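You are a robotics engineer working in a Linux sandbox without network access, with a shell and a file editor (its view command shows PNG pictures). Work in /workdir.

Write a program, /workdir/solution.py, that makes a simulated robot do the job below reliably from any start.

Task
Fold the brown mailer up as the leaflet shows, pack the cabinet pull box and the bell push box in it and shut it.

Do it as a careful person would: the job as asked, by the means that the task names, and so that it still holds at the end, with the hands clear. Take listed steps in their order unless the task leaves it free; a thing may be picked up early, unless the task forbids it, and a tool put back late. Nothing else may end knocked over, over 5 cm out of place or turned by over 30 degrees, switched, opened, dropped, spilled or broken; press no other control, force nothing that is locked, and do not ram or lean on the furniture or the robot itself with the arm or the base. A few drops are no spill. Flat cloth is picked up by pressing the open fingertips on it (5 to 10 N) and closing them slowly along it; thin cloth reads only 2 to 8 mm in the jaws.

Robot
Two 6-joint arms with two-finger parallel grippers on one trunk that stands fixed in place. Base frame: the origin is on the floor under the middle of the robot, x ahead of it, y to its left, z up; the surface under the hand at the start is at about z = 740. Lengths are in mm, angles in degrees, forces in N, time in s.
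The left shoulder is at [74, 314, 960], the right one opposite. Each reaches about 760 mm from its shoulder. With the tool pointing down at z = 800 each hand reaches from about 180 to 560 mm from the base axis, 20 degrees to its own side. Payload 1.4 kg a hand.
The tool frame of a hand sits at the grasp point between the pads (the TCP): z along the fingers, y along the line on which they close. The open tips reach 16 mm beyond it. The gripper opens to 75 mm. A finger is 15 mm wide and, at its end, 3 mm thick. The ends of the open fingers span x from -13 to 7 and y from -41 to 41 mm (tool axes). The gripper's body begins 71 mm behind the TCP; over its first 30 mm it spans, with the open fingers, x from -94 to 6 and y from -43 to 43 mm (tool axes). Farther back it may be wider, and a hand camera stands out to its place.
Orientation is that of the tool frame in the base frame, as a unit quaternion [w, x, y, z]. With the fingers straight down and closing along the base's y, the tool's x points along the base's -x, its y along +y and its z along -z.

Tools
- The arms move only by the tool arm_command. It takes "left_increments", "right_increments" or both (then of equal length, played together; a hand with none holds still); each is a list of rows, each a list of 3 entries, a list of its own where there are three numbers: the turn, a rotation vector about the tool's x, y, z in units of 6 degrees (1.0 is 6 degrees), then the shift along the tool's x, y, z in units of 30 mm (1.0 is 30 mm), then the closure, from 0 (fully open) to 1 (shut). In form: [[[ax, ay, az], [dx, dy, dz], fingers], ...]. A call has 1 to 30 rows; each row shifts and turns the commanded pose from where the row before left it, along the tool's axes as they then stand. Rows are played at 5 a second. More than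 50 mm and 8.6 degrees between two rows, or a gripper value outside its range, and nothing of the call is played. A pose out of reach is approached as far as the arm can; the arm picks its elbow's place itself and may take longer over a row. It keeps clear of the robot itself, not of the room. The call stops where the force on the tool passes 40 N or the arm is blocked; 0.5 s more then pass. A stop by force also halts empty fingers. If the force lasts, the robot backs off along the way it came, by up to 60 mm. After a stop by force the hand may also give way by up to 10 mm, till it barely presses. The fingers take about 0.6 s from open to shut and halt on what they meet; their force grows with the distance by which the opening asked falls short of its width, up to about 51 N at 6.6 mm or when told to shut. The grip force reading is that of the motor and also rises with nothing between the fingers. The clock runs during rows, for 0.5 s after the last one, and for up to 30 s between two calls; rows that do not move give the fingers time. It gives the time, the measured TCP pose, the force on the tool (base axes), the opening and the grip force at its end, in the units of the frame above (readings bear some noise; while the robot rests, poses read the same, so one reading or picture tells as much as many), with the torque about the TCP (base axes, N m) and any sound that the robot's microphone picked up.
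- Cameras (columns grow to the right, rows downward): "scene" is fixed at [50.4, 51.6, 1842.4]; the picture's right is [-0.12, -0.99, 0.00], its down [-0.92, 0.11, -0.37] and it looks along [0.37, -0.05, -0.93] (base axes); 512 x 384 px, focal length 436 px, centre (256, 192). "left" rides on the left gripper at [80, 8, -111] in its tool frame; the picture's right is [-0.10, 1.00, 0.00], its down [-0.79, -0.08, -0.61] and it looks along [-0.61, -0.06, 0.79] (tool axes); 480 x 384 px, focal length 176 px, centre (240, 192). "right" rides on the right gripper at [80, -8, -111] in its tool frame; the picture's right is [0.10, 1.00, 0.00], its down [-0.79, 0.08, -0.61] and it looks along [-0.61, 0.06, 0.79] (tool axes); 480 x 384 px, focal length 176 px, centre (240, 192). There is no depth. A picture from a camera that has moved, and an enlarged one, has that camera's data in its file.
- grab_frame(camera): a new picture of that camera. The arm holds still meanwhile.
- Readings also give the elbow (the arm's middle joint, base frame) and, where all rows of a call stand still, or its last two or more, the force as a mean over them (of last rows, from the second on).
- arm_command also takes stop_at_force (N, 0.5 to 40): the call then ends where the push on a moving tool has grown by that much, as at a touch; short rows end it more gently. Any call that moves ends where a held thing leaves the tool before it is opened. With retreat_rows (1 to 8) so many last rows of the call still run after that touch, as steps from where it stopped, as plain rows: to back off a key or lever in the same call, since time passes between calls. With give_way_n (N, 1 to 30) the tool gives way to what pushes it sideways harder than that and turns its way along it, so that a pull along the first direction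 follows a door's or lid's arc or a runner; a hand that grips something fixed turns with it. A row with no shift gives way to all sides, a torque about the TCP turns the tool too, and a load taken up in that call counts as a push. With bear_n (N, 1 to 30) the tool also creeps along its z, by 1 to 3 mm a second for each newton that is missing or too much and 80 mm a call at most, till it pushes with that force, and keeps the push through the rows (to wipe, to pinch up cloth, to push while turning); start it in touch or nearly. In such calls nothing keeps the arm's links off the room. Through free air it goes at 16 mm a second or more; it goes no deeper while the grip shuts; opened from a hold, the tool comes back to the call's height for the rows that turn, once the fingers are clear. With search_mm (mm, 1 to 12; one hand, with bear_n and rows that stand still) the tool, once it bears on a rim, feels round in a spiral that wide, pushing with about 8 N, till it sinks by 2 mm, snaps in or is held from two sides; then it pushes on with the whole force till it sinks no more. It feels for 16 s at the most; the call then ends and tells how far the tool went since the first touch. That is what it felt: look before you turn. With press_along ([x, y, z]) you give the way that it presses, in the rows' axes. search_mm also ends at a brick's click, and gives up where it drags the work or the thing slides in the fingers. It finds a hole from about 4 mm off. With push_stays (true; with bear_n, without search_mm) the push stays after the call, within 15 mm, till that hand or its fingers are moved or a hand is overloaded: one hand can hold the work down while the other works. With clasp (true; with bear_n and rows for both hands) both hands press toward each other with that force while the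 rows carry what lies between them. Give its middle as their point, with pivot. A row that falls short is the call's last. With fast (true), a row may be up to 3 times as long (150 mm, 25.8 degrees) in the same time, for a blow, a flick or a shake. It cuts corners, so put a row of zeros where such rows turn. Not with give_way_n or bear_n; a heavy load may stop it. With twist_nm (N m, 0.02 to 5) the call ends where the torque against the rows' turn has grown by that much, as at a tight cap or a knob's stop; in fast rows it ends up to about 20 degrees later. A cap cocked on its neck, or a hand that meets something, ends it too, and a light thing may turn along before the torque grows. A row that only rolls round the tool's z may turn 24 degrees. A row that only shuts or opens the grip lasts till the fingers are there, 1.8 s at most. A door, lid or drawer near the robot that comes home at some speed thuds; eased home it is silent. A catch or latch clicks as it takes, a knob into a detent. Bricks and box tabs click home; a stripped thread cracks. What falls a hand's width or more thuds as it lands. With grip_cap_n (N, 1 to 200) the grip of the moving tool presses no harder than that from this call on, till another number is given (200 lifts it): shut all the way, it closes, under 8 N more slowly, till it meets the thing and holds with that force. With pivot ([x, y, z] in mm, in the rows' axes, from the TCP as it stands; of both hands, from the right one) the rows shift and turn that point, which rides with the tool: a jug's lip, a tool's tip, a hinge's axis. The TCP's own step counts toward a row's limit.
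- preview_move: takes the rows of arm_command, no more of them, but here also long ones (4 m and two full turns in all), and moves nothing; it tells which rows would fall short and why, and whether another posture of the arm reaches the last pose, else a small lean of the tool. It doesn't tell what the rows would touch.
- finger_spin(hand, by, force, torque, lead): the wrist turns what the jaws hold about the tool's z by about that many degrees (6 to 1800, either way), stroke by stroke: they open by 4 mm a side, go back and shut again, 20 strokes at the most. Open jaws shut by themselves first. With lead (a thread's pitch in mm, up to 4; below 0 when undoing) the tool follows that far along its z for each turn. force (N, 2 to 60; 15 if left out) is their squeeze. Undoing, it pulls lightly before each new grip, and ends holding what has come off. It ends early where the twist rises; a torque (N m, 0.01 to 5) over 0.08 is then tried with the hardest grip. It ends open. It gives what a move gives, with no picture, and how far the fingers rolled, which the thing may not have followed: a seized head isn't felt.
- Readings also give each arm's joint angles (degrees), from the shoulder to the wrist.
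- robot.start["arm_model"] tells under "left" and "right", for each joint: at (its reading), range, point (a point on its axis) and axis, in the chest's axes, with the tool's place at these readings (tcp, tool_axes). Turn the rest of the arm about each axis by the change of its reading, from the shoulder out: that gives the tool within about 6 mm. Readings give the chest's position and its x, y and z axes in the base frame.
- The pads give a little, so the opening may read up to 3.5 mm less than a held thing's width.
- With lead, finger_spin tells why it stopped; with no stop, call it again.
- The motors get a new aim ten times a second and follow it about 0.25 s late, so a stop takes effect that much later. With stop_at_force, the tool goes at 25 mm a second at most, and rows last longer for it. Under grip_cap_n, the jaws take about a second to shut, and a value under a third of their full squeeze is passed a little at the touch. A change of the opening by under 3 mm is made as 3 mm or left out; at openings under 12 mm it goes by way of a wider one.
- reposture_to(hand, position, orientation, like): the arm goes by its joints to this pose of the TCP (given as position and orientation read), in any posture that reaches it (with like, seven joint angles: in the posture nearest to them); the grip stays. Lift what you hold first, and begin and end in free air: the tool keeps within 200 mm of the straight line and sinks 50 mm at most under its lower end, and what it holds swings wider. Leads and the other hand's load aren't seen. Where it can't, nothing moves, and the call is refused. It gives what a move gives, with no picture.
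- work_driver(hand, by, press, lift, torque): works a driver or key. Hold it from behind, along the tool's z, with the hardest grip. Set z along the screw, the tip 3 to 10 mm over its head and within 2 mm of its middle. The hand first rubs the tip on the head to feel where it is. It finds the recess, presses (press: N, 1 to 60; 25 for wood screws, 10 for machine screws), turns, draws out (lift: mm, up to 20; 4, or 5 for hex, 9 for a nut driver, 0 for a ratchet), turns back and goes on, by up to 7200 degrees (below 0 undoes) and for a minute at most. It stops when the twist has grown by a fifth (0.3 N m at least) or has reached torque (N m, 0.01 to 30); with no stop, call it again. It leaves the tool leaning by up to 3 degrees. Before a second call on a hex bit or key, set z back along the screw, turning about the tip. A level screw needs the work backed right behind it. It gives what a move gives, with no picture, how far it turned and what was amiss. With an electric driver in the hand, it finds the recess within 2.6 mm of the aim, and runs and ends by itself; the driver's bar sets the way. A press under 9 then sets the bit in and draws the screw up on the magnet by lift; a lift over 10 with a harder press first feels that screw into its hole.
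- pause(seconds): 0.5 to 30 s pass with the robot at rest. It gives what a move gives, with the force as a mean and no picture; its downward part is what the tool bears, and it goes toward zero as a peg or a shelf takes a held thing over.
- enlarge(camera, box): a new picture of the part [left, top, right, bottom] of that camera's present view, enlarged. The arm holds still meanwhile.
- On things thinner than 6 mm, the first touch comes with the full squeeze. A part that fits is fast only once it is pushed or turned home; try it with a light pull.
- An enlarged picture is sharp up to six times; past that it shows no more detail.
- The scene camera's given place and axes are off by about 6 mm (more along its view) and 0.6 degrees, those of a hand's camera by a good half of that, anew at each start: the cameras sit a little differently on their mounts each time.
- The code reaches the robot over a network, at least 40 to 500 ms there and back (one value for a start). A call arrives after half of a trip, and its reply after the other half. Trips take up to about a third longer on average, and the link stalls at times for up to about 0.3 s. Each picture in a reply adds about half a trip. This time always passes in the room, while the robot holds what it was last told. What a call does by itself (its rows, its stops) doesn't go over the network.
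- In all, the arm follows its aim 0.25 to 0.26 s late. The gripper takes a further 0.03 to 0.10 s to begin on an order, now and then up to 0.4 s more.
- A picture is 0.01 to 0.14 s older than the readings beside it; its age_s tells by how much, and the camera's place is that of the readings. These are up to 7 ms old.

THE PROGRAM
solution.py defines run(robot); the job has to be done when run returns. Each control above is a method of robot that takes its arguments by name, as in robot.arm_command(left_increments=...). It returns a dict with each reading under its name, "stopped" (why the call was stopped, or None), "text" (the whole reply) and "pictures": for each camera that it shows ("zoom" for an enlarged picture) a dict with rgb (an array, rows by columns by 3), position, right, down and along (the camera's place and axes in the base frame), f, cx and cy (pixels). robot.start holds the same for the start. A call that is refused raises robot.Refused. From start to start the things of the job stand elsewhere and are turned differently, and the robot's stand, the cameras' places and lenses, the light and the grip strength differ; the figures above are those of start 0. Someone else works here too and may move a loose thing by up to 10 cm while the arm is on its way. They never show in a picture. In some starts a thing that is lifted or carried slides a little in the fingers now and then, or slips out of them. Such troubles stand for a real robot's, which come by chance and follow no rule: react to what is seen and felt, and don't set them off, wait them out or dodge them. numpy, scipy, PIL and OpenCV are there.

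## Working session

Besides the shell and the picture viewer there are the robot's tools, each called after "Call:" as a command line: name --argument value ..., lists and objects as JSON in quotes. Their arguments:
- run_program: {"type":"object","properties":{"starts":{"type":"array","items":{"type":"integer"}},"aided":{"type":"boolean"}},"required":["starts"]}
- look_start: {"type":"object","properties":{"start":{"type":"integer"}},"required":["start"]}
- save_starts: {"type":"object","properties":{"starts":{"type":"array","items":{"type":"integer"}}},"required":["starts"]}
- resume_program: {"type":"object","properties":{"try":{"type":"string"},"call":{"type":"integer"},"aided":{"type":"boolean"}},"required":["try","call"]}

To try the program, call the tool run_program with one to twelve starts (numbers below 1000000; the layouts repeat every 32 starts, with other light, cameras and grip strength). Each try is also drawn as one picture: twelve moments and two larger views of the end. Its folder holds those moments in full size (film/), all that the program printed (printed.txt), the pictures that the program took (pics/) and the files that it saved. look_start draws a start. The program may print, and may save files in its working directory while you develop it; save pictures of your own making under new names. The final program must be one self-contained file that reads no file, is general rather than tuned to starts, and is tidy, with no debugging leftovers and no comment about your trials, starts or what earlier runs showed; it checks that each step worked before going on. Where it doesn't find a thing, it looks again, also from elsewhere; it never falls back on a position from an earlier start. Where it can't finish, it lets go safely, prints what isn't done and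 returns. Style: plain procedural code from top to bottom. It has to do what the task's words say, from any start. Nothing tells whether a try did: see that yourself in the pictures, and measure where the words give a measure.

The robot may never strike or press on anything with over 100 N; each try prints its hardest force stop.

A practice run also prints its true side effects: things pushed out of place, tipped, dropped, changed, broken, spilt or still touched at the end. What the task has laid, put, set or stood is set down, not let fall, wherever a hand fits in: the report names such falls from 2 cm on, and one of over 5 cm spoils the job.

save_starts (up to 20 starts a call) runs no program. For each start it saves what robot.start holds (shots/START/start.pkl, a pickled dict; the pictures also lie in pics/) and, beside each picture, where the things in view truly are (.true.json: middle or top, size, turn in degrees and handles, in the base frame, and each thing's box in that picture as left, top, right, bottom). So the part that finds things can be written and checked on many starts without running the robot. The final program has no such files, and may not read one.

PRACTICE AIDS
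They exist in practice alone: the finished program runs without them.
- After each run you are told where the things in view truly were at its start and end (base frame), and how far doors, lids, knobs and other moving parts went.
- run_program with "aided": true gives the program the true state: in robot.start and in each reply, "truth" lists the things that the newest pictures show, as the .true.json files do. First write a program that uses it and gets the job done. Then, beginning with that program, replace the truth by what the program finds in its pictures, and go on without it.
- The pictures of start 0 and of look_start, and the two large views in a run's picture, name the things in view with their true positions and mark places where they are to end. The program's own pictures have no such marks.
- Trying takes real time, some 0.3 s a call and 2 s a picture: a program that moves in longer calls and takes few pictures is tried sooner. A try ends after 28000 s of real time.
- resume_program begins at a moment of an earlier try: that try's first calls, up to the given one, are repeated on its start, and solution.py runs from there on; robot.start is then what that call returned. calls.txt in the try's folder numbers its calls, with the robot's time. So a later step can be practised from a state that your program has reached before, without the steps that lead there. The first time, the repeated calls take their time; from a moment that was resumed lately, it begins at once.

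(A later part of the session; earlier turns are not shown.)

```bash
cd /workdir; cat dev/sight.py
```

```text
# ---------------------------------------------------------------- pictures
table_colour = {}


def camera_pose(view, offset=None, mount=None):
    """True pose of the camera that took a view, by the arm's calibration."""
    hand = view['camera']
    if hand not in HANDS:
        return view['given']
    q = view['joints'] + joint_error(hand, view['joints'], offset)
    return forward(hand, q)[0] @ view['mount'] @ twist(arms[hand]['mount'] if mount is None else mount)


def to_pixels(view, points):
    q = apply(inv(view['pose']), points)
    return q[..., :2] / np.maximum(q[..., 2:], 1e-3) * view['f'] + view['centre']


def sample(image, uv):
    uv = np.clip(uv, -9, 999).astype(np.float32)
    return cv2.remap(image, uv.reshape(len(uv), -1, 2), None, cv2.INTER_LINEAR).reshape(uv.shape[:-1] + image.shape[2:])


def tints(rgb, grey):
    """Red against blue, green against both and brightness, all measured against the table's grey."""
    r, g, b = np.moveaxis((rgb + 4) / (grey + 4), -1, 0)
    return (r - b) / (r + g + b), (g - (r + b) / 2) / (r + g + b), (r + g + b) / 3


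def make_view(camera, pic):
    """A picture with its camera's pose and, for each colour, a map: 1 that colour, -1 another, 0 hidden."""
    view = dict(camera=camera, given=given_pose(pic), f=pic['f'], centre=np.array([pic['cx'], pic['cy']]) - 0.5)
    if camera in HANDS:
        view.update(joints=read_joints(camera), mount=inv(read_pose(camera)) @ view['given'])
    view['pose'] = camera_pose(view)
    rgb = cv2.GaussianBlur(pic['rgb'].astype(np.float32), (0, 0), 0.8)
    rows, columns = rgb.shape[:2]
    eye, coarse = view['pose'][:3, 3], grid(range(2, rows, 4), range(2, columns, 4))
    rays = np.c_[(coarse[:, ::-1] - view['centre']) / view['f'], np.ones(len(coarse))] @ view['pose'][:3, :3].T
    rays /= np.linalg.norm(rays, axis=1, keepdims=True)
    balls = np.vstack([arm_balls(h, read_joints(h) + arms[h]['offset'], last[h + '_finger_gap']) for h in HANDS]) - [*eye, 0]
    far, radius = np.linalg.norm(balls[:, :3], axis=1), np.maximum(balls[:, 3] + 4, 11)
    hidden = (rays @ balls[:, :3].T > np.sqrt(np.maximum(far ** 2 - radius ** 2, 0)))[:, far > radius + 35].any(1)
    ground = eye + rays * (eye[2] - TABLE) / np.maximum(-rays[:, 2:], 1e-3)
    table = rgb[2::4, 2::4].reshape(-1, 3)[~hidden & (np.abs(ground[:, :2] - [500, 0]) < [270, 620]).all(1)]
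    grey = table_colour.get(camera, np.full(3, 120, np.float32))
    for spread in (0.08, 0.05):
        warm, green, light = tints(table, grey)
        plain = (np.abs(warm) < spread) & (np.abs(green) < spread) & (light > 0.35)
        if plain.sum() > 200:
            grey = table_colour[camera] = np.median(table[plain], 0)
    warm, green, light = tints(rgb, grey)
    ramp = lambda value, low, high: np.clip((value - low) / (high - low), 0, 1)
    clear = cv2.resize(np.float32(~hidden).reshape(-1, len(range(2, columns, 4))), (columns, rows))
    red, teal = ramp(-green, 0.04, 0.1) * ramp(warm, 0.08, 0.16), ramp(-warm, 0.06, 0.14)
    card = ramp(warm, 0.05, 0.13) * (1 - red)
    plain = (1 - np.maximum(card, np.maximum(red, teal))) * ramp(light, 0.3, 0.45)
    paper = ramp(light, 1.12, 1.3)
    filled = lambda share: cv2.morphologyEx(share, cv2.MORPH_CLOSE, np.ones((9, 9)))
    view.update(card=(card - plain) * clear, paper=plain * (2 * paper - 1) * clear,
                red=(filled(red) - (1 - filled(red)) * (card + plain * (1 - paper))) * clear,
                teal=(filled(teal) - (1 - filled(teal)) * (card + plain * (1 - paper))) * clear,
                layers=np.dstack([card, warm * light, np.log(light + 0.08), clear]))
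    return view


def take(camera, around=None):
    """A new view; a hand camera's is enlarged to what lies around the given points."""
    if around is None:
        return make_view(camera, picture(camera))
    eye = dict(pose=tool_pose(camera) @ arms[camera]['camera'], f=robot.start['pictures'][camera]['f'], centre=[240, 192])
    uv = np.clip(to_pixels(eye, around), 0, [480, 384])
    half = np.array([5, 4]) * int(np.clip((np.ptp(uv, axis=0) / [10, 8]).max() + 5, 16, 48))
    middle = np.clip((uv.min(0) + uv.max(0)) // 2, half, [480, 384] - half)
    return make_view(camera, picture(camera, [int(v) for v in (*middle - half, *middle + half)]))


# ---------------------------------------------------------------- finding things
def best_pose(views, colour, points, T, reach, turn, step, signs=1, doubt=1.0):
    """The pose near T at which most of a thing's points show its colour, and that share (-1 to 1)."""
    spin = np.degrees(step / np.hypot(*points[:, :2].T).max()) * 1.4
    while True:
        span = lambda limit, by: np.arange(-int(limit / by), int(limit / by) + 1) * by
        shifts, turns = grid(span(reach, step), span(reach, step), [0]), span(turn, spin)
        score = np.zeros((len(turns), len(shifts)))
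        for view in views:
            blur = 0.5 * step * view['f'] / np.linalg.norm(view['pose'][:3, 3] - T[:3, 3])
            image = cv2.GaussianBlur(np.maximum(view[colour], -doubt), (0, 0), max(blur, 1))
            for k, yaw in enumerate(turns):
                spots = np.float32(apply(nudged(T, 0, 0, yaw), points) + shifts[:, None])
                score[k] += (sample(image, to_pixels(view, spots)) * signs).mean(1)
        k, j = np.unravel_index(score.argmax(), score.shape)
        T = nudged(T, *shifts[j, :2], turns[k])
        if step < 1.5:
            return T, score.max() / len(views)
        reach, turn, step, spin = 1.5 * step, 1.5 * spin, step / 2.5, spin / 2.5


def best_outline(views, M, reach, turn, step):
    """The pose near M at which the mailer's outline covers the most card and the least table."""
    outlines = [apply(F, np.pad(PANELS[name][3], ((0, 0), (0, 1)))) for name, F in panel_frames(folds).items()]
    corners, ends = np.vstack(outlines), np.cumsum([len(outline) for outline in outlines])[:-1]
    cards = [cv2.resize(view['card'], None, fx=1 / 6, fy=1 / 6, interpolation=cv2.INTER_AREA) for view in views]

    def score(T):
        total = 0
        for view, card in zip(views, cards):
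            mask = np.zeros(card.shape, np.uint8)
            for polygon in np.split(np.int32(np.clip(to_pixels(view, apply(T, corners)) / 6 - 0.42, -500, 500) * 16), ends):
                cv2.fillPoly(mask, [polygon], 1, shift=4)
            total += card[mask > 0].sum() / view['f'] ** 2
        return total
    span = lambda limit, by: np.arange(-int(limit / by), int(limit / by) + 1) * by
    best = [M]
    while step > 2:
        steps = grid(span(reach, step), span(reach, step), span(turn, step / 2))
        best = sorted((nudged(T, *d) for T in best for d in steps), key=score)[-4:]
        reach, turn, step = step / 2, step / 4, step / 2
    return best[-1]


def visible_edges(view, poses):
    """The edge points of the mailer that a view should show, with their pixels and outward normals there."""
    eye = view['pose'][:3, 3]
    P = placed(poses, RIM_PANEL, RIM_AT)
    out = placed(poses, RIM_PANEL, RIM_AT + RIM_OUT) - P
    normal = poses[RIM_PANEL, :3, 2]
    inner = first_hit(poses, eye, P - 2.5 * out)[0]
    beyond, far = first_hit(poses, eye, P + 3.5 * out)
    flush = (np.abs((normal * poses[beyond, :3, 2]).sum(1)) > 0.85) & (np.abs(far - 1) < 0.02)
    side = np.sign(((eye - P) * normal).sum(1) * ((P - eye) * out).sum(1))
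    P = P + (side * CARD / 2 * (beyond < 0))[:, None] * normal
    uv = to_pixels(view, P)
    keep = (inner == RIM_PANEL) & ~flush & (np.abs(uv - [240, 192]) < [236, 188]).all(1)
    P, uv, out = P[keep], uv[keep], out[keep]
    along = to_pixels(view, P + np.cross(normal[keep], out)) - uv
    scale = view['f'] / apply(inv(view['pose']), P)[:, 2]
    length = np.linalg.norm(along, axis=1) + 1e-9
    across = along[:, ::-1] * [1, -1] / length[:, None]
    across *= np.sign(((to_pixels(view, P + out) - uv) * across).sum(1))[:, None]
    return dict(P=P, uv=uv, across=across, scale=scale, panel=RIM_PANEL[keep], outer=beyond[keep] < 0,
                weight=np.minimum(length / scale, 1))


def match_edges(view, poses, reach):
    """Adds how far out (mm) the picture's edge lies from each expected one, and how plain it is (0 to 1)."""
    edges = visible_edges(view, poses)
    if not len(edges['P']):
        return dict(edges, off=np.zeros(0), strength=np.zeros(0))
    pace = np.maximum(0.75, reach * edges['scale'] / 20)[:, None]
    count = int(np.ceil((reach * edges['scale'] / pace[:, 0]).max())) + 3
    steps = np.arange(-count, count + 1) * pace
    card, warmth, light, clear = np.moveaxis(sample(view['layers'], edges['uv'][:, None] + steps[..., None] * edges['across'][:, None]), -1, 0)
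    drop = lambda a, by: a[:, 3 - by:a.shape[1] - 3 - by] - a[:, 3 + by:a.shape[1] - 3 + by]
    outer = edges['outer'][:, None]
    strength = np.clip(np.where(outer, 1.3 * drop(card, 3), np.abs(drop(light, 2)) / 0.25), 0, 1) * (clear[:, 3:-3] > 0.9)
    slope = np.where(outer, np.maximum(drop(warmth, 1), 0), np.abs(drop(light, 1))) ** 2 + 1e-9
    off = steps[:, 3:-3] / edges['scale'][:, None]
    best = (strength * np.exp(-(off / reach) ** 2)).argmax(1)
    near = slope * (np.abs(np.arange(off.shape[1]) - best[:, None]) <= 3)
    edges['weight'] = edges['weight'] * (clear[:, count] > 0.9)
    return dict(edges, off=(near * off).sum(1) / near.sum(1), strength=strength[np.arange(len(best)), best])


def agreement(views, M, angles, reach=4.0):
    """For each panel, its expected edges that the views bear out less those that they don't, and all of them."""
    poses, total = panel_poses(M, angles), np.zeros((2, len(PANELS)))
    for view in views:
        e = match_edges(view, poses, reach)
        weight = e['weight'] * np.where(e['outer'], 1, 0.6)
        met = 1.4 * e['strength'] * np.exp(-(e['off'] / reach) ** 2) - 0.4
        total += [np.bincount(e['panel'], w, len(PANELS)) for w in (weight * met, weight)]
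    return total


def fit_edges(views, M, angles, spread, reaches):
    """Pulls the mailer's pose (3), its folds and each view's camera (6) onto the edges, each as loosely as its spread."""
    views, x = [dict(view, told=view['pose']) for view in views], np.zeros(len(spread))
    first = 3 + len(HINGES)
    for reach in (*reaches, None):
        now, bent = nudged(M, *x[:3]), {name: angles.get(name, 0.0) + d for name, d in zip(HINGES, x[3:])}
        for k, view in enumerate(views):
            view['pose'] = view['told'] @ twist(x[first + 6 * k:first + 6 * k + 6])
        if reach is None:
            return now, bent, views, information
        poses, slopes, offs, weights = panel_poses(now, bent), [], [], []
        for k, view in enumerate(views):
            e = match_edges(view, poses, reach)
            q = apply(inv(view['pose']), e['P'])
            n = np.c_[e['across'], -(e['across'] * q[:, :2]).sum(1) / q[:, 2]]
            N = n @ view['pose'][:3, :3].T
            lever = lambda point, axis: np.radians((np.cross(axis, e['P'] - point) * N).sum(1))
            J = np.zeros((len(q), len(x)))
            J[:, :3] = np.c_[N[:, :2], lever(now[:3, 3], UP)]
            for j, (name, F) in enumerate(zip(HINGES, poses[1:])):
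                J[:, 3 + j] = lever(apply(F, PANELS[name][1]), F[:3, :3] @ PANELS[name][2]) * CARRIES[e['panel'], j]
            J[:, first + 6 * k:first + 6 * k + 6] = -np.c_[n, np.radians(np.cross(q, n))]
            slopes.append(J), offs.append(e['off'])
            weights.append(e['weight'] * e['strength'] ** 2 * np.where(e['outer'], 1, 0.3))
        J, off, weight = np.vstack(slopes), np.concatenate(offs), np.concatenate(weights)
        step = np.zeros(len(x))
        for width in (1, 0.5, 0.3, 0.2, 0.2):
            w = weight / (1 + ((off - J @ step) / max(0.8, width * reach)) ** 2) / 2
            information = J.T @ (J * w[:, None]) + np.diag(spread ** -2.0)
            step = np.linalg.solve(information, J.T @ (w * off) - x / spread ** 2)
        x = x + step


FOLD_RANGE = {'front': (-4, 150), 'back': (-4, 150), 'lid': (-12, 100), 'flap': (-4, 120), 'ear': (-60, 176),
              'wing': (-42, 176), 'outer': (-4, 100), 'top': (-4, 120), 'inner': (-4, 120)}
SIDE_SHAPES = [(90, 85, 95), (90, 70, 110)] + [(outer, *curl) for outer in (42, 50, 58) for curl in (
    (2, 2), (25, 5), (50, 5), (55, 25), (35, 55), (48, 62), (25, 68))]


def refine(views, M, angles, reaches):
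    play = [0.4 if name in fast else 8 if name in loose and abs(angles[name]) > 3 else 1.5 for name in HINGES]
    spread = np.r_[20, 20, 10, play, [1, 1, 1, 0.2, 0.2, 0.2] * len(views)]
    return fit_edges(views, M, angles, spread, reaches)[:3]


def fit_mailer(views, M, angles):
    """The pose and folds that suit the views best, with the edges they explain; folds that don't suit are sought anew."""
    M, angles, fitted = refine(views, M, angles, (12, 8, 5, 4))
    for _ in range(3):
        before = dict(angles)
        for side in HANDS:
            if side + ' top' in loose:
                shapes = [{}] + [dict(zip((side + ' outer', side + ' top', side + ' inner'), shape)) for shape in SIDE_SHAPES]
                angles.update(max(shapes, key=lambda shape: agreement(fitted, M, angles | shape, 5)[0].sum() - 3 * bool(shape)))
        met, expected = agreement(fitted, M, angles)
        for k, name in enumerate(HINGES, 1):
            if name in loose and met[k] < 0.6 * expected[k] + 2:
                tried = np.arange(*FOLD_RANGE[name.split()[-1]], 3.0 if name in ('back', 'lid') else 5.0)
                scores = [agreement(fitted, M, {**angles, name: a}, 5)[0].sum() for a in (*tried, angles[name])]
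                if max(scores) > scores[-1] + 4:
                    angles[name] = tried[np.argmax(scores)]
                    met, expected = agreement(fitted, M, angles)
        if angles == before:
            break
        M, angles, fitted = refine(views, M, angles, (8, 5, 4, 3))
    met, expected = agreement(fitted, M, angles).sum(1)
    return met, met / max(expected, 60), M, angles


def around(M, margin=45):
    """Points that frame the mailer with room to spare."""
    points = np.vstack([surface(folds, 40), surface({name: a / 2 for name, a in folds.items() if a < 80} | {
        name: a for name, a in folds.items() if a >= 80}, 40)])
    return (apply(M, points)[:, None] + margin * np.vstack([np.eye(3), -np.eye(3)[:2]])).reshape(-1, 3)


def look_pose(hand, heading=145, height=245):
    x, y = np.clip(apply(world['M'], surface(folds).mean(0))[:2], [380, -80], [520, 200])
    return at(hand, slant(heading, 63, 0), [*-160 * rot(UP, heading)[:2, 0], height], frame=table_pose(x, y, -90))


def look(hands=HANDS):
    """Finds the mailer's pose and folds anew from two views by the cameras of the free hands."""
    for heading, margin in ((145, 45), (160, 200), (125, 120), (145, 400), (130, 120)):
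        views = []
        for turn in (0, 35)[:3 - len(hands)]:
            swing({hand: look_pose(hand, heading + turn) for hand in hands}, grip=0, rest=2)
            views += [take(hand, around(world['M'], margin)) for hand in hands]
        best = fit_mailer(views, world['M'], folds)
        if best[1] < 0.75:
            M = best_outline(views, world['M'], *((280, 180, 40) if margin > 300 else (150, 45, 30)))
            best = max(best, fit_mailer(views, M, folds), key=lambda fit: fit[0])
        compare(best, views)
        if best[1] > 0.5:
            world['M'] = best[2]
            folds.update({name: angle for name, angle in best[3].items() if name not in fast})
            override()
            return views
        if margin > 100:
            world['M'] = M
    raise Unfinished("the mailer can't be made out")


def glance(hand):
    """Makes sure, from where the hand is, that the mailer has not been moved; a doubt that proved false isn't raised again."""
    if 'doubted' in world and apart(world.pop('doubted'), world['M'])[0] < 7:
        return
    views = [take(hand)]
    M, angles, fitted = refine(views, world['M'], folds, (8, 5, 4))
    met, expected = agreement(fitted, M, angles).sum(1)
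    dbg(met < 0.5 * expected or apart(M, world['M'])[0] > 8, 'glance', hand, round(met), round(expected), np.round(apart(M, world['M']), 1))
    if expected > 25 and (met < 0.38 * expected or apart(M, world['M'])[0] > 12):
        world['doubted'] = world['M']
        raise Hitch('the mailer has been moved')


CALIBRATION = ((145, 63, 0, (130, -80, 245)), (90, 40, -90, (0, -90, 220)), (90, 60, 0, (-90, 0, 110)),
               (210, 40, 0, (0, 0, 110)), (180, 20, 45, (130, -90, 220)), (120, 40, 90, (130, -30, 110)),
               (120, 80, 90, (0, 0, 220)))


def calibrate(count, enough):
    """Finds the arms' joint offsets and their cameras' mounts from views of the flat blank; true if enough of them agree."""
    views, frame = [], table_pose(*np.clip(apply(world['M'], [0, 55, 0])[:2], [390, -35], [420, 10]), -90)
    for hand in HANDS:
        for *turn, point in CALIBRATION[:count]:
            reach_for(hand, at(hand, slant(*turn), point, frame=frame), 0)
            views.append(take(hand))
    before = {hand: {part: arms[hand][part] for part in ('offset', 'mount')} for hand in HANDS}, world['M']
    if solve_calibration(views) >= enough:
        gauge()
        return True
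    for hand in HANDS:
        arms[hand].update(before[0][hand])
    world['M'] = before[1]
    return False


def solve_calibration(views):
    """Fits both arms and the blank's place to the views; gives how many of them agree, for the hand with fewer."""
    spread = np.r_[[1e-3] * (3 + len(HINGES)), 30, 30, 30, 6, 6, 6]
    for reaches in ((50, 35, 22, 14, 9, 6, 4, 3), (14, 9, 6, 4, 3), (6, 4, 3)):
        M, sightings = world['M'], []
        for view in views:
            view['pose'] = camera_pose(view)
            _, _, fitted, information = fit_edges([view], M, {}, spread, reaches)
            met, expected = agreement(fitted, M, {}).sum(1)
            if met > max(35, 0.6 * expected):
                doubt = 4 * np.linalg.inv(information[-6:, -6:]) + np.diag([0.7] * 3 + [0.15] * 3) ** 2
                sightings.append((view, inv(fitted[0]['pose']) @ M, np.linalg.inv(np.linalg.cholesky(doubt))))

        def misses(x):
            found = [x / np.r_[([2] * 6 + [3] * 3 + [0.3] * 3) * 2, 40, 40, 10]]
            for view, blank, weight in sightings:
                own_part = x[12 * HANDS.index(view['camera']):]
                D = blank @ inv(nudged(M, *x[24:])) @ camera_pose(view, own_part[:6], own_part[6:12])
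                found.append(weight @ np.r_[D[:3, 3], rotvec(D[:3, :3])])
            return np.concatenate(found)
        x = np.r_[[*(v for hand in HANDS for v in (*arms[hand]['offset'], *arms[hand]['mount']))], 0, 0, 0]
        result = least_squares(misses, x, loss='soft_l1', f_scale=2.0, max_nfev=25)
        for hand, part in zip(HANDS, (result.x[:12], result.x[12:24])):
            arms[hand].update(offset=part[:6], mount=part[6:])
        world['M'] = nudged(M, *result.x[24:])
    worst = np.sqrt((result.fun[27:].reshape(-1, 6) ** 2).mean(1))
    counts = [sum(view['camera'] == hand and bool(miss < 3) for (view, _, _), miss in zip(sightings, worst)) for hand in HANDS]
    dbg(True, 'calibration', counts, worst.round(1), [arms[h]['offset'] for h in HANDS])
    return min(counts)


def survey():
    """Wide views of the table from the scene camera and from both hands."""
    swing({hand: rest_pose(hand) for hand in HANDS}, grip=0, rest=2)
    views = [take(camera) for camera in ('scene', *HANDS)]
    swing({hand: at(hand, slant(85, 68, 0), [270, -40, 250], frame=table_pose(420, 0, -90)) for hand in HANDS}, rest=2)
    return views + [take(hand) for hand in HANDS]


ITEMS = {'cabinet pull box': ('teal', np.array([70, 22.5, 10.5])), 'bell push box': ('red', np.array([45, 25, 10.0]))}


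def fit_item(views, name, T, reach):
    """True if the views show the box within reach of T; its place is then noted."""
    colour, half = ITEMS[name]
    points = grid(np.linspace(-1, 1, 15), np.linspace(-1, 1, 7), [-0.6, 1]) * half
    T = best_pose(views, colour, points, T, reach, 90, min(20, reach / 8), doubt=0.0)[0]
    T, score = best_pose(views, colour, points, T, 12, 10, 3)
    dbg(score < 0.6, 'item', name, T[:3, 3].round(), round(score, 2), len(views))
    if score * len(views) > 0.45:
        things[name] = (T, half)
    return score * len(views) > 0.45


def find_item(name, views=None):
    for views in (views, None, None):
        if fit_item(views or survey() + look(), name, table_pose(480, 0, 0, TABLE + 10), 620):
            return
    raise Unfinished(f"the {name} can't be found")


def find_leaflet(views):
    """Notes the leaflet's stand, found by its pale foot and face against the table before it."""
    face = [(x, -90 + 0.57 * z, z) for x, z in grid(range(-200, 201, 25), (5, 20, 120, 250))]
    foot = [(x, y, 0) for x, y in grid((-200, -180), range(-85, 86, 17))]
    before = [(x, y, 0) for x, y in grid(range(-200, 201, 25), (-105, -120))] + [(-225, y, 0) for y in range(-120, 61, 12)]
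    signs = np.r_[np.ones(len(face + foot)), -2 * np.ones(len(before))]
    T, score = best_pose(views, 'paper', np.array(face + foot + before), table_pose(700, -330, -90, TABLE), 180, 35, 15, signs)
    dbg(True, 'leaflet', T[:2, 3].round(), round(yaw_of(T)), round(score, 2))
    things.update(foot=(T, np.array([210, 97, 3])), face=(T @ twist([0, -20, 133, -29.5, 0, 0]), np.array([210, 4, 153])))


def take_stock():
    """Calibrates the arms on the blank and finds all the things on the table."""
    for count, enough in ((4, 3), (7, 3), (7, 2)):
        views = survey()
        world['M'], score = best_pose(views, 'card', surface({}), table_pose(430, 60, 0), 320, 180, 24)
        find_leaflet(views[:1])
        if score > 0.15 and calibrate(count, enough):
            break
    else:
        raise Unfinished("the flat mailer can't be made out")
    views = survey()[1:]
    find_leaflet(views)
    views += look()
    for name in ITEMS:
        find_item(name, views)
```

```bash
cd /workdir; ls runs | tail -30; sed -n '/roll the right side/,/roll the left side/p' runs/059_start115/trace.txt | cut -c1-210 | head -120
```

```text
057_start44
057_start49
057_start51
057_start56
057_start62
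057_start63
058_start66
058_start69
058_start70
058_start72
058_start73
058_start76
058_start81
058_start83
058_start88
058_start91
058_start94
058_start95
059_start103
059_start104
059_start106
059_start112
059_start115
059_start119
059_start120
059_start125
059_start126
059_start127
059_start98
059_start99
[roll the right side in @612 t=1141 cpu=45]
    . pinch r tip=56,-63,42 err=1,-0,0 F=0,0,1 g=2 431,1,742,-90,0 back=58 front=87.9 LBE=98 LFE=99 LO=32 RBE=99 RFE=100 RO=32
    . lean r tip=60,-62,40 err=5,2,-2 F=2,-1,16 g=2 438,46,742,-107,0 back=59 front=87.1 LBE=98 LFE=99 LO=31 RBE=99 RFE=100 RO=31
look #124 0.78 435,50,-107 back=60 front=86.9 LBE=98 LFE=98 LI=3 LO=30 LW=-3 RBE=99 RFE=100 RO=31
    . pinch l tip=-89,46,45 err=0,2,0 F=-0,-0,1 g=2 438,44,742,-107,0 back=59 front=86.7 LBE=98 LFE=99 LO=31 RBE=99 RFE=100
    . upright l tip=-97,22,24 err=-2,-2,-6 F=-4,-0,17 g=2 438,44,742,-107,0 back=88.2 front=86.7 LFE=99 LO=31 RBE=99 RFE=100
    . roll [37.  2.  2.] r tip=192,-21,78 err=-1,1,5 F=-1,-1,-4 g=31 438,44,742,-107,0 back=88.4 front=86.7 LFE=99 LO=31 RFE=100 RO=42
    . roll [62.  4.  3.] r tip=149,-20,109 err=-2,2,4 F=-1,-2,-4 g=49 438,45,742,-107,0 back=88.4 LFE=99 LO=31 RFE=100 RI=3 RO=65 RT=4
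    . roll [80.  5.  4.] r tip=112,-20,115 err=-2,2,2 F=-3,-3,2 g=64 437,45,742,-108,0 LFE=99 LO=31 RBE=99 RFE=100 RI=4 RO=82 RT=5
    . roll [90. 14.  9.] r tip=83,-25,105 err=-1,-3,-5 F=-3,-3,3 g=70 430,56,742,-114,0 LBE=96 LFE=99 LO=31 RBE=99 RFE=100 RI=5 RT=7
    . roll [90. 42.  8.] r tip=75,-23,86 err=8,-1,-13 F=-5,-8,6 g=74 430,67,742,-118,0 back=89.2 LBE=100 LFE=99 LO=31 RBE=100 RFE=100 RI=8 RT=11 RW=-6
    . roll [90. 72.  8.] r tip=66,-19,71 err=11,3,-7 F=-7,-11,8 g=74 437,81,741,-117,0 back=89.5 LBE=103 LFE=99 LO=31 RBE=101 RFE=100 RW=-5
    . roll [89. 97. 14.] r tip=92,-24,25 err=38,-2,-30 F=-4,-7,2 g=58 441,84,742,-116,0 back=89.6 LBE=103 LFE=99 LO=31 RBE=99 RFE=100 RO=68
    . roll [88. 98. 38.] r tip=116,-24,11 err=56,-1,-27 F=-6,-12,5 g=45 442,86,742,-116,0 back=89.7 LBE=104 LFE=99 LO=31 RBE=99 RFE=100 RO=68
    . roll [87. 97. 56.] r tip=133,-20,13 err=64,2,-15 F=-8,-15,6 g=35 442,89,742,-116,0 back=89.7 front=86.7 LBE=104 LFE=99 LO=31 RBE=99 RO=69
    . roll [87. 95. 68.] r tip=133,-20,19 err=56,2,-8 F=-8,-17,3 g=25 447,102,742,-115,0 back=89.8 front=86.7 LBE=106 LFE=100 LO=31 RBE=99 RO=69
    . squeeze r tip=121,-13,12 err=26,6,-1 F=0,-1,1 g=0 447,104,742,-115,0 back=89.8 LBE=107 LFE=100 LO=31 RBE=99 RFE=100 RO=76 RT=3
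   HITCH the right side won't close
look #127 0.73 461,167,-117 back=70 front=87.0 LBE=98 LFE=100 LI=4 LO=29 RBE=99 RFE=101 RO=48
[roll the right side in @666 t=1231 cpu=58]
    . pinch r tip=55,-63,41 err=0,0,-1 F=1,1,0 g=2 465,161,742,-117,0 back=69 front=86.5 LBE=98 LFE=98 LO=29 RBE=99 RFE=100 RO=48
look #130 0.76 430,54,-107 back=69 front=86.6 LBE=99 LFE=98 LI=3 LO=28 RBE=99 RFE=99 RO=47
    . pinch l tip=-55,-62,42 err=-0,2,-0 F=-3,0,-0 g=2 434,48,742,-108,0 back=68 front=86.1 LBE=97 LFE=98 LO=29 RBE=99 RFE=100 RO=47
    . lean l tip=-57,-64,39 err=-2,-1,-3 F=-2,1,14 g=2 434,49,742,-108,0 back=68 front=86.1 LBE=97 LFE=98 LO=29 RBE=99 RFE=100 RO=47
look #133 0.77 431,56,-107 back=69 front=85.9 LBE=99 LFE=98 LI=3 LO=28 RBE=98 RFE=98 RO=47
    . pinch l tip=-88,40,42 err=1,3,0 F=-0,0,4 g=2 435,48,742,-107,0 back=68 front=86.1 LBE=98 LFE=98 LO=29 RBE=99 RFE=100
    . upright l tip=-95,23,26 err=-0,-1,-5 F=-8,1,20 g=2 435,48,742,-107,0 back=87.9 front=86.1 LFE=98 LO=29 RBE=99 RFE=100
    . roll [53.  2.  2.] r tip=167,-22,101 err=-3,-0,5 F=-0,-0,-5 g=33 435,48,742,-108,0 back=88.1 LFE=98 LO=29 RFE=100 RO=58
    . roll [62.  4.  3.] r tip=149,-23,112 err=-2,-1,7 F=-3,-2,3 g=49 435,49,742,-108,0 back=88.2 LFE=98 LO=29 RFE=100 RO=68
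    . roll [80.  5.  4.] r tip=114,-25,113 err=-0,-3,0 F=-2,-3,2 g=64 434,50,742,-109,0 LFE=98 LO=29 RBE=99 RFE=100 RO=83
    . roll [90. 14.  9.] r tip=85,-29,104 err=1,-7,-6 F=-4,-4,3 g=71 428,60,742,-115,0 back=88.6 LBE=96 LFE=98 LO=29 RBE=99 RFE=100 RI=4 RT=6
    . roll [90. 42.  8.] r tip=79,-28,79 err=13,-6,-20 F=-5,-6,3 g=74 429,72,742,-120,0 back=89.3 LBE=101 LFE=98 LO=29 RBE=99 RFE=100 RI=4 RT=5 RW=-3
    . roll [90. 72.  8.] r tip=69,-21,71 err=14,1,-8 F=-7,-11,9 g=74 436,82,741,-118,0 back=89.8 LBE=102 LFE=98 LO=29 RBE=99 RFE=100 RW=-3
    . roll [89. 97. 14.] r tip=95,-21,25 err=41,1,-31 F=-5,-8,3 g=56 439,86,742,-117,0 back=89.9 LBE=103 LFE=98 LO=29 RBE=99 RFE=100 RO=68
    . roll [88. 98. 38.] r tip=120,-25,9 err=60,-3,-29 F=-7,-12,5 g=46 440,88,742,-117,0 back=89.9 LBE=104 LFE=98 LO=29 RBE=99 RFE=100 RO=68
    . roll [87. 97. 56.] r tip=135,-30,7 err=65,-8,-21 F=-8,-14,4 g=34 442,95,742,-118,0 back=90.0 front=86.1 LBE=105 LFE=98 LO=29 RBE=99 RO=69
    . roll [87. 95. 68.] r tip=138,-30,13 err=61,-8,-13 F=-9,-17,4 g=25 446,104,742,-116,0 back=90.1 front=86.1 LBE=106 LFE=99 LO=29 RBE=99 RO=69
    . squeeze r tip=120,-19,2 err=25,-1,-11 F=2,1,-2 g=0 447,105,741,-116,0 back=90.1 LBE=107 LFE=99 LO=29 RBE=99 RFE=100 RO=78
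   HITCH the right side won't close
look #136 0.74 471,179,-118 back=72 front=86.3 LBE=98 LFE=100 LI=4 LO=28 RBE=99 RFE=102 RI=3 RO=49
[roll the right side in @735 t=1354 cpu=70]
    . pinch l tip=-55,-64,41 err=0,1,-0 F=0,-0,3 g=2 478,172,742,-118,0 back=71 front=85.9 LBE=97 LFE=98 LO=28 RBE=99 RFE=99 RO=50
    . lean l tip=-60,-58,40 err=-5,6,-2 F=-3,4,16 g=2 443,52,742,-107,0 back=67 front=84.7 LBE=97 LFE=98 LO=28 RBE=99 RFE=99 RO=49
look #139 0.76 444,57,-107 back=67 front=85.6 LBE=98 LFE=98 LI=3 LO=27 RBE=98 RFE=99 RO=48
    . pinch l tip=-90,39,41 err=-0,0,-1 F=-3,1,2 g=2 447,51,742,-107,0 back=67 front=85.4 LBE=97 LFE=98 LO=28 RBE=99 RFE=99
    . upright l tip=-96,21,23 err=-1,-3,-7 F=-6,1,18 g=2 447,51,742,-107,0 back=88.4 front=85.4 LFE=98 LO=28 RBE=99 RFE=99
    . roll [54.  2.  2.] r tip=165,-22,104 err=-3,-0,6 F=-1,-1,-5 g=33 448,51,742,-107,0 back=88.5 LFE=98 LO=28 RFE=99 RO=59
    . roll [62.  4.  3.] r tip=149,-23,110 err=-2,-1,4 F=-4,-2,3 g=50 447,51,742,-108,0 back=88.5 LFE=98 LO=28 RFE=99 RO=67
    . roll [80.  5.  4.] r tip=113,-24,115 err=-1,-2,2 F=-4,-2,2 g=64 447,51,742,-108,0 LFE=98 LO=28 RBE=99 RFE=99 RO=83
    . roll [90. 14.  9.] r tip=85,-28,105 err=1,-6,-5 F=-3,-4,3 g=71 440,62,742,-114,0 back=88.7 LBE=96 LFE=98 LO=28 RBE=99 RFE=99 RI=4 RT=6
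    . roll [90. 42.  8.] r tip=79,-27,79 err=12,-5,-20 F=-5,-7,4 g=74 439,73,742,-119,0 back=88.9 LBE=101 LFE=100 LO=28 RBE=99 RFE=99 RI=5 RT=9 RW=-4
    . roll [90. 72.  8.] r tip=67,-22,71 err=13,-0,-8 F=-9,-11,9 g=74 446,86,741,-117,0 back=89.1 LBE=102 LFE=102 LO=28 RBE=100 RFE=99 RT=3 RW=-4
    . roll [89. 97. 14.] r tip=93,-24,24 err=39,-2,-31 F=-4,-7,4 g=57 450,89,741,-116,0 back=89.2 LBE=102 LFE=102 LO=28 RBE=99 RFE=99 RO=69
    . roll [88. 98. 38.] r tip=117,-24,10 err=57,-2,-28 F=-7,-11,5 g=45 451,91,741,-116,0 back=89.2 LBE=103 LFE=102 LO=28 RBE=99 RFE=99 RO=68
    . roll [87. 97. 56.] r tip=132,-23,10 err=63,-1,-18 F=-8,-14,5 g=33 453,95,741,-115,0 back=89.3 LBE=103 LFE=102 LO=28 RBE=99 RFE=99 RO=70
    . roll [87. 95. 68.] r tip=136,-23,15 err=58,-1,-11 F=-10,-17,4 g=26 457,105,742,-114,0 back=89.5 front=86.1 LBE=105 LFE=104 LO=28 RBE=99 RO=70
    . squeeze r tip=120,-18,2 err=25,0,-11 F=3,0,-2 g=0 458,105,741,-114,0 back=89.6 LBE=105 LFE=104 LO=28 RBE=99 RFE=99 RO=78
   HITCH the right side won't close
look #142 0.75 465,154,-116 back=73 front=86.4 LBE=99 LFE=100 LI=4 LO=27 RBE=99 RFE=102 RI=3 RO=49
[roll the right side in @784 t=1448 cpu=78]
    . pinch l tip=-55,-62,43 err=-0,2,1 F=-2,0,0 g=2 472,147,742,-117,0 back=72 front=86.0 LBE=98 LFE=98 LO=27 RBE=99 RFE=99 RO=50
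    . lean l tip=-61,-59,40 err=-6,4,-2 F=-4,2,16 g=2 442,55,742,-107,0 back=67 front=84.8 LBE=97 LFE=98 LO=27 RBE=99 RFE=99 RO=49
look #145 0.76 440,62,-107 back=67 front=86.2 LBE=98 LFE=99 LI=3 LO=26 RBE=98 RFE=98 RO=48
    . pinch l tip=-88,37,40 err=1,-1,-2 F=5,-2,-0 g=2 443,55,742,-107,0 back=67 front=86.1 LBE=98 LFE=98 LO=27 RBE=99 RFE=99
    . upright l tip=-95,20,22 err=-0,-4,-9 F=-2,-1,21 g=2 443,55,742,-107,0 back=87.4 front=86.1 LFE=98 LO=27 RBE=99 RFE=99
    . roll [54.  2.  2.] r tip=164,-22,103 err=-4,-0,6 F=-1,-1,-4 g=33 443,55,742,-107,0 back=87.4 LFE=99 LO=27 RFE=99 RO=59
    . roll [62.  4.  3.] r tip=149,-23,109 err=-2,-1,4 F=-3,-2,3 g=49 443,55,742,-107,0 back=87.4 LFE=99 LO=27 RFE=99 RO=67
    . roll [80.  5.  4.] r tip=113,-23,115 err=-1,-1,2 F=-3,-2,2 g=65 443,55,742,-107,0 LFE=99 LO=27 RBE=99 RFE=99 RO=84
    . roll [90. 14.  9.] r tip=85,-26,105 err=0,-4,-5 F=-4,-5,4 g=73 443,55,742,-107,0 back=87.4 LFE=99 LO=27 RBE=99 RFE=99 RI=11 RT=13
    . roll [90. 42.  8.] r tip=68,-27,93 err=2,-5,-5 F=-3,-4,4 g=73 443,56,742,-108,0 back=87.4 LFE=99 LO=27 RBE=99 RFE=99 RI=13 RT=40
    . roll [90. 72.  8.] r tip=59,-27,71 err=4,-5,-8 F=-2,-1,4 g=73 443,56,742,-108,0 front=86.2 LFE=99 LO=27 RBE=99 RFE=99 RI=12 RT=76
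    . roll [89. 97. 14.] r tip=59,-26,49 err=5,-4,-6 F=-2,-1,4 g=58 443,56,741,-108,0 front=86.2 LFE=99 LO=27 RBE=98 RFE=97 RI=32
    . roll [88. 98. 38.] r tip=67,-24,31 err=7,-2,-7 F=-2,-2,3 g=45 443,56,741,-108,0 front=86.2 LFE=99 LO=27 RI=48 RT=98
    . roll [87. 97. 56.] r tip=70,-23,26 err=1,-1,-2 F=-3,-3,4 g=34 443,56,742,-108,0 front=86.2 LFE=99 LO=27 RI=56 RT=98
    . roll [87. 95. 68.] r tip=74,-23,25 err=-3,-1,-2 F=-4,-5,-0 g=26 443,56,742,-108,0 front=86.2 LFE=99 LO=27 RI=62 RT=98
  >> stopped in row 5 (right hand): the held thing left the tool; the commanded pose is now the measured one
    . squeeze r tip=96,-17,17 err=1,1,4 F=3,4,2 g=8 443,56,741,-107,0 front=86.3 LFE=99 LO=27 RI=110 RT=70
    . draw 6 r tip=100,-19,16 err=5,-1,-4 F=1,1,9 g=9 441,53,741,-106,0 front=86.3 LFE=99 LO=27 RI=109 RT=71
    . draw 11 r tip=100,-20,14 err=5,-2,-6 F=1,2,12 g=9 441,53,741,-106,0 front=86.3 LFE=99 LO=27 RI=101 RT=80
  >> heard: click, click
    . draw 15 r tip=101,-21,13 err=6,-3,-7 F=-0,2,15 g=9 441,53,741,-106,0 front=87.6 LFE=99 LO=27 RI=100 RT=80
    . seat r tip=99,-12,68 err=4,-4,-3 F=-0,-1,16 g=4 441,52,741,-105,0 LFE=99 LO=27 RI=99 RT=80
look #148 0.80 438,56,-104 back=87.8 front=89.2 LBE=89 LFE=101 LI=3 LO=27 RBE=90 RFE=178 RI=90 RO=89 RT=86  ## TRUE 441,50,741,-105,0 d=1 RFE:90
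[roll the left side in @860 t=1579 cpu=82]
```

```bash
cd /workdir; cat dev/check.py; cat dry.py | head -120; for r in runs/058_* runs/059_*; do echo $r $(sed -n '/roll the right side/,/roll the left side/p' $r/trace.txt | grep -E "upright|roll \[(90. 14|90. 42|90. 72)" | head -4 | sed -E 's/.* ([0-9]+,-?[0-9]+,74[0-9],-?[0-9]+),.*/\1/' | tr '\n' ' '); done
```

```text
FING=FINGER
def gap_between(A,B):
    from scipy.spatial.distance import cdist
    return (cdist(A[:,:3],B[:,:3])-A[:,3:]-B[:,3]).min()
def gap_plate(A):
    A=A[A[:,0]<400]; A=A[np.hypot(A[:,0]-70,np.abs(A[:,1])-300)>110]
    if not len(A): return 200
    d=np.maximum(np.abs(A[:,:3]-[32,0,886])-[133,425,7],0)
    return (np.linalg.norm(d,axis=1)-A[:,3]).min()
def gap_panels(A,M,ang):
    out={}
    for n,F in panel_frames(ang).items():
        p=apply(inv(M@F),A[:,:3]); o=PANELS[n][3]; a=o; b=np.roll(o,-1,0)
        t=np.clip(((p[:,None,:2]-a)*(b-a)).sum(-1)/((b-a)**2).sum(-1),0,1)
        d=np.linalg.norm(p[:,None,:2]-a-t[...,None]*(b-a),axis=-1).min(1)*~inside(o,p[:,:2])
        out[n]=(np.hypot(d,np.maximum(np.abs(p[:,2])-1.5,0))-A[:,3]).min()
    return out
def margin(h,q):
    lo,hi=arms[h]['range'].T
    return min((q-lo).min(),(hi-q).min(),q[2]-25)
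def inside(o,p):
    a=o; b=np.roll(o,-1,0)
    c=((a[:,1]>p[:,None,1])!=(b[:,1]>p[:,None,1]))&(p[:,None,0]<(b[:,0]-a[:,0])*(p[:,None,1]-a[:,1])/(b[:,1]-a[:,1]+1e-12)+a[:,0])
    return c.sum(1)%2==1
# kinematic dry run of solution.py with perception stubbed out: dry.py START [-v]
import sys,pickle,runpy,numpy as np,os,json,glob
from scipy.spatial.transform import Rotation as R
st=pickle.load(open(f'/workdir/shots/{sys.argv[1]}/start.pkl','rb')); TR={}
for f in glob.glob(f'/workdir/shots/{sys.argv[1]}/pics/*.true.json'):
    for t in json.load(open(f))['things']: TR[t['name']]=t
os.makedirs(f'/tmp/dry{sys.argv[1]}',exist_ok=True); os.chdir(f'/tmp/dry{sys.argv[1]}')
G=runpy.run_path('/workdir/solution.py',init_globals={'NO_TRACE':1}); g=G['run'].__globals__
exec(open('/workdir/dev/check.py').read(),g)
W=g['world']; TH=g['things']; H=g['HANDS']; step=['']
class Robot:
    class Refused(Exception): pass
    start=st
    def __init__(s):
        s.s={k:v for k,v in st.items() if k not in('pictures','arm_model')}; s.T={}; s.n=0; s.held={h:0 for h in H}
        for h in H:
            w,x,y,z=st[h+'_orientation']; s.T[h]=g['pose'](R.from_quat([x,y,z,w]).as_matrix(),st[h+'_position'])
    def arm_command(s,**k):
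        worst=[999]*5; n=max(len(k.get(h+'_increments') or []) for h in H)
        if not hasattr(s,'q'): s.q={h:g['read_joints'](h) for h in H}; s.gap={h:75 for h in H}
        TT=dict(s.T); hit={}
        for i in range(n):
            for h in H:
                if k.get(h+'_increments'):
                    a,d,f=k[h+'_increments'][i]; TT[h]=TT[h]@g['twist'](np.r_[np.array(d)*30,np.array(a)*6]); s.q[h]=g['inverse'](h,TT[h],s.q[h],False)[0]; s.gap[h]=75*(1-f)
            if i%3==0 or i==n-1:
                B={h:g['arm_balls'](h,s.q[h],s.gap[h]) for h in H}
                for h in H:
                    if k.get(h+'_increments'):
                        A=g['arm_balls'](h,s.q[h]-g['arms'][h]['lean'],s.gap[h])
                        for nm,v in TH.items():
                            if nm in('foot','face') or g['in_mailer'](nm) is None and 'aside' not in step[0] and 'pack' not in step[0]: hit[h[0]+':'+nm[:4]]=min(g['gap_to_block'](A,*v).min()-5,hit.get(h[0]+':'+nm[:4],99))
                        A=A[:len(g['FINGER'])*2+len(g['BODY'])]; A=A[A[:,3]>0]
                        for nm,v in g['gap_panels'](A,W['M'],g['folds']).items(): hit[h[0]+':'+nm]=min(v,hit.get(h[0]+':'+nm,99))
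                worst=np.minimum(worst,[g['gap_between'](B['left'],B['right']),min(map(g['gap_plate'],B.values())),g['margin']('left',s.q['left']),g['margin']('right',s.q['right']),999])
        s.n+=1
        hit={k:round(v) for k,v in hit.items() if v<0}
        fn=[f.function for f in __import__('inspect').stack(0)[2:9] if f.function not in('send','move','reach_for','f','<lambda>','see_to','do_job','run','<module>')]
        if hit: print('  !!',step[0],fn,hit)
        if worst[0]<0 or worst[1]<10 or min(worst[2:])<2: print(__import__("inspect").stack(0)[4].lineno,'  !!',step[0],fn,'arms,plate,jl,jr',np.round(worst[:4]),s.q['left'].round() if worst[2]<2 else '',s.q['right'].round() if worst[3]<2 else '')
        for h in H:
            rows=k.get(h+'_increments')
            if not rows: continue
            assert len(rows)<=30
            for a,d,f in rows:
                assert np.linalg.norm(a)*6<=8.6 and np.linalg.norm(d)*30<=50 and 0<=f<=1,(a,d,f)
                s.T[h]=s.T[h]@g['twist'](np.r_[np.array(d)*30,np.array(a)*6])
            if 'grip_cap_n' in k: s.held[h]={12:66,15:48,10:8,200:8}[k['grip_cap_n']]
            if f<1: s.held[h]=0
            q=g['arms'][h]['q']; T=g['forward'](h,q)[0]
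            x,y,z,w=R.from_matrix(T[:3,:3]).as_quat(); s.s[h+'_orientation']=[w,x,y,z]; s.s[h+'_position']=list(T[:3,3]); s.s[h+'_joint angles']=list(np.insert(q,2,0)); s.s[h+'_finger_gap']=max(75*(1-f),s.held[h])
        s.s['t']=round(s.s['t']+n*.2+.7,1); return dict(s.s,pictures={},stopped=None,text='',heard='click, click' if k.get('grip_cap_n')==10 else None)
    def resume(s,S):
        s.s=dict(S['last']); s.T={h:S['arms'][h]['sent'] for h in H}; s.q={h:S['arms'][h]['q'] for h in H}; s.gap={h:75*(1-S['arms'][h]['grip']) for h in H}
    def reposture_to(s,**k): return dict(s.s)
    def pause(s,seconds): s.s['t']+=seconds; return dict(s.s)
tp=g['table_pose']; TRUE={n:tp(*TR[n]['centre'][:2],TR[n]['yaw'],750) for n in g['ITEMS']}
def mark(n):
    step[0]=n
    if '-v' in sys.argv: print('[',n,round(g['last']['t']))
def look(hands=H):
    for turn in (0,35)[:3-len(hands)]: g['swing']({h:g['look_pose'](h,145+turn) for h in hands},grip=0,rest=2)
    return []
def fit_item(views,name,T,reach): TH[name]=(TRUE[name],g['ITEMS'][name][1]); return True
real={k:g[k] for k in('release','drag','find_leaflet','push_bell_box','draw_bell_box','roll_side','pick','drag_blank')}
def pick(hand,name,*a):
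    T=real['pick'](hand,name,*a); TRUE['in hand']=(name,g['inv'](T)@TRUE[name]); return T
def release(hand,gap):
    n,D=TRUE['in hand']; P=g['aim'](hand)@D; TRUE[n]=tp(*P[:2,3],g['yaw_of'](P),750); real['release'](hand,gap)
def drag(tracks,force,check):
    real['drag'](tracks,force,check)
    if len(tracks)==1:
        for h,t in tracks.items():
            n=[n for n in g['ITEMS'] if g['hand_for'](n)==h][0]; TRUE[n]=g['shifted'](TRUE[n],t[-1]-t[0])
    else:
        a,b=tracks.values(); ang=lambda v:np.degrees(np.arctan2(v[1],v[0])); Rz=g['rot'](g['UP'],ang(a[-1]-b[-1])-ang(a[0]-b[0])); W['M']=g['pose'](Rz,a[-1]-Rz@a[0])@W['M']
def slide(end):
    real['push_bell_box' if end<-20 else 'draw_bell_box'](end); n='bell push box'; TRUE[n]=W['M']@g['twist']([10,-33 if end<-20 else end,10,0,0,0]); fit_item(0,n,0,0)
def roll_side(hand):
    if os.environ.get('CURL'): g['folds'].update({hand+' outer':49,hand+' top':37,hand+' inner':56})
    real['roll_side'](hand)
def take_stock():
    m=TR['brown mailer']; W['M']=tp(*m['centre'][:2],m['yaw'])
    for n in g['ITEMS']: fit_item(0,n,0,0)
    L=json.load(open('/workdir/dev/leaflets.json'))[sys.argv[1]]; T=tp(*L,740)
    TH.update(foot=(T,np.array([210,97,3])),face=(T@g['twist']([0,-20,133,-29.5,0,0]),np.array([210,4,153])))
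    g['survey'](); g['calibrate'](4,3)
g.update(mark=mark,look=look,glance=lambda h:0,take=lambda *a:0,fit_item=fit_item,solve_calibration=lambda v:9,release=release,drag=drag,pick=pick,take_stock=take_stock,push_bell_box=slide,draw_bell_box=slide,roll_side=roll_side,save=lambda:0,show=lambda *a:0,where=lambda:0)
REC=[]; rmove=g['move']
def move(paths,*a,**k):
    fn=[f.function for f in __import__('inspect').stack(0)[1:6]]
    rmove(paths,*a,**k)
    for h,p in paths.items():
        for T in ([p] if isinstance(p,np.ndarray) else p): REC.append((step[0],fn,h,g['inv'](W['M'])@T,75*(1-g['arms'][h]['grip'])))
rreach=g['reach_for']
def reach_for(h,T,*a):
    rreach(h,T,*a); REC.append((step[0],[f.function for f in __import__('inspect').stack(0)[1:6]],h,g['inv'](W['M'])@T,75*(1-g['arms'][h]['grip'])))
g.update(move=move,reach_for=reach_for)
r=Robot(); G['run'](r); pickle.dump(REC,open('rec.pkl','wb')); print('dry ok, t=',r.s['t'],'calls',r.n)
runs/058_start66
runs/058_start69 417,3,743,-92 416,3,743,-92 415,3,742,-92 415,3,742,-92
runs/058_start70 416,13,748,-90 411,11,748,-93 410,11,747,-93 410,11,747,-93
runs/058_start72 439,41,742,-108 434,48,741,-113 434,48,741,-113 434,48,741,-113
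runs/058_start73 430,-2,744,-91 427,-1,742,-91 427,-1,742,-91 427,-1,741,-91
runs/058_start76 429,5,742,-91 429,5,742,-92 429,5,741,-92 429,5,741,-92
runs/058_start81 428,13,743,-90 423,11,743,-93 423,11,743,-93 422,11,742,-93
runs/058_start83 429,44,744,-109 426,45,743,-110 426,45,743,-110 426,45,743,-110
runs/058_start88
runs/058_start91 426,3,746,-89 424,3,745,-89 424,3,744,-89 424,3,744,-89
runs/058_start94 424,1,742,-92 423,1,742,-92 423,1,741,-92 423,1,741,-92
runs/058_start95 418,52,744,-109 411,58,743,-113 414,60,742,-111 420,63,741,-109
runs/059_start103
runs/059_start104
runs/059_start106
runs/059_start112 431,51,742,-99 431,52,742,-99 431,52,742,-99 431,52,741,-99
runs/059_start115 438,44,742,-107 430,56,742,-114 430,67,742,-118 437,81,741,-117
runs/059_start119
runs/059_start120
runs/059_start125 429,-3,741,-92 429,-3,741,-92 429,-3,741,-92 429,-3,741,-92
runs/059_start126
runs/059_start127
runs/059_start98 419,0,742,-91 407,9,742,-99 404,13,741,-101 408,16,741,-98
runs/059_start99 432,0,742,-91 432,0,742,-91 432,0,741,-91 432,0,741,-91
```

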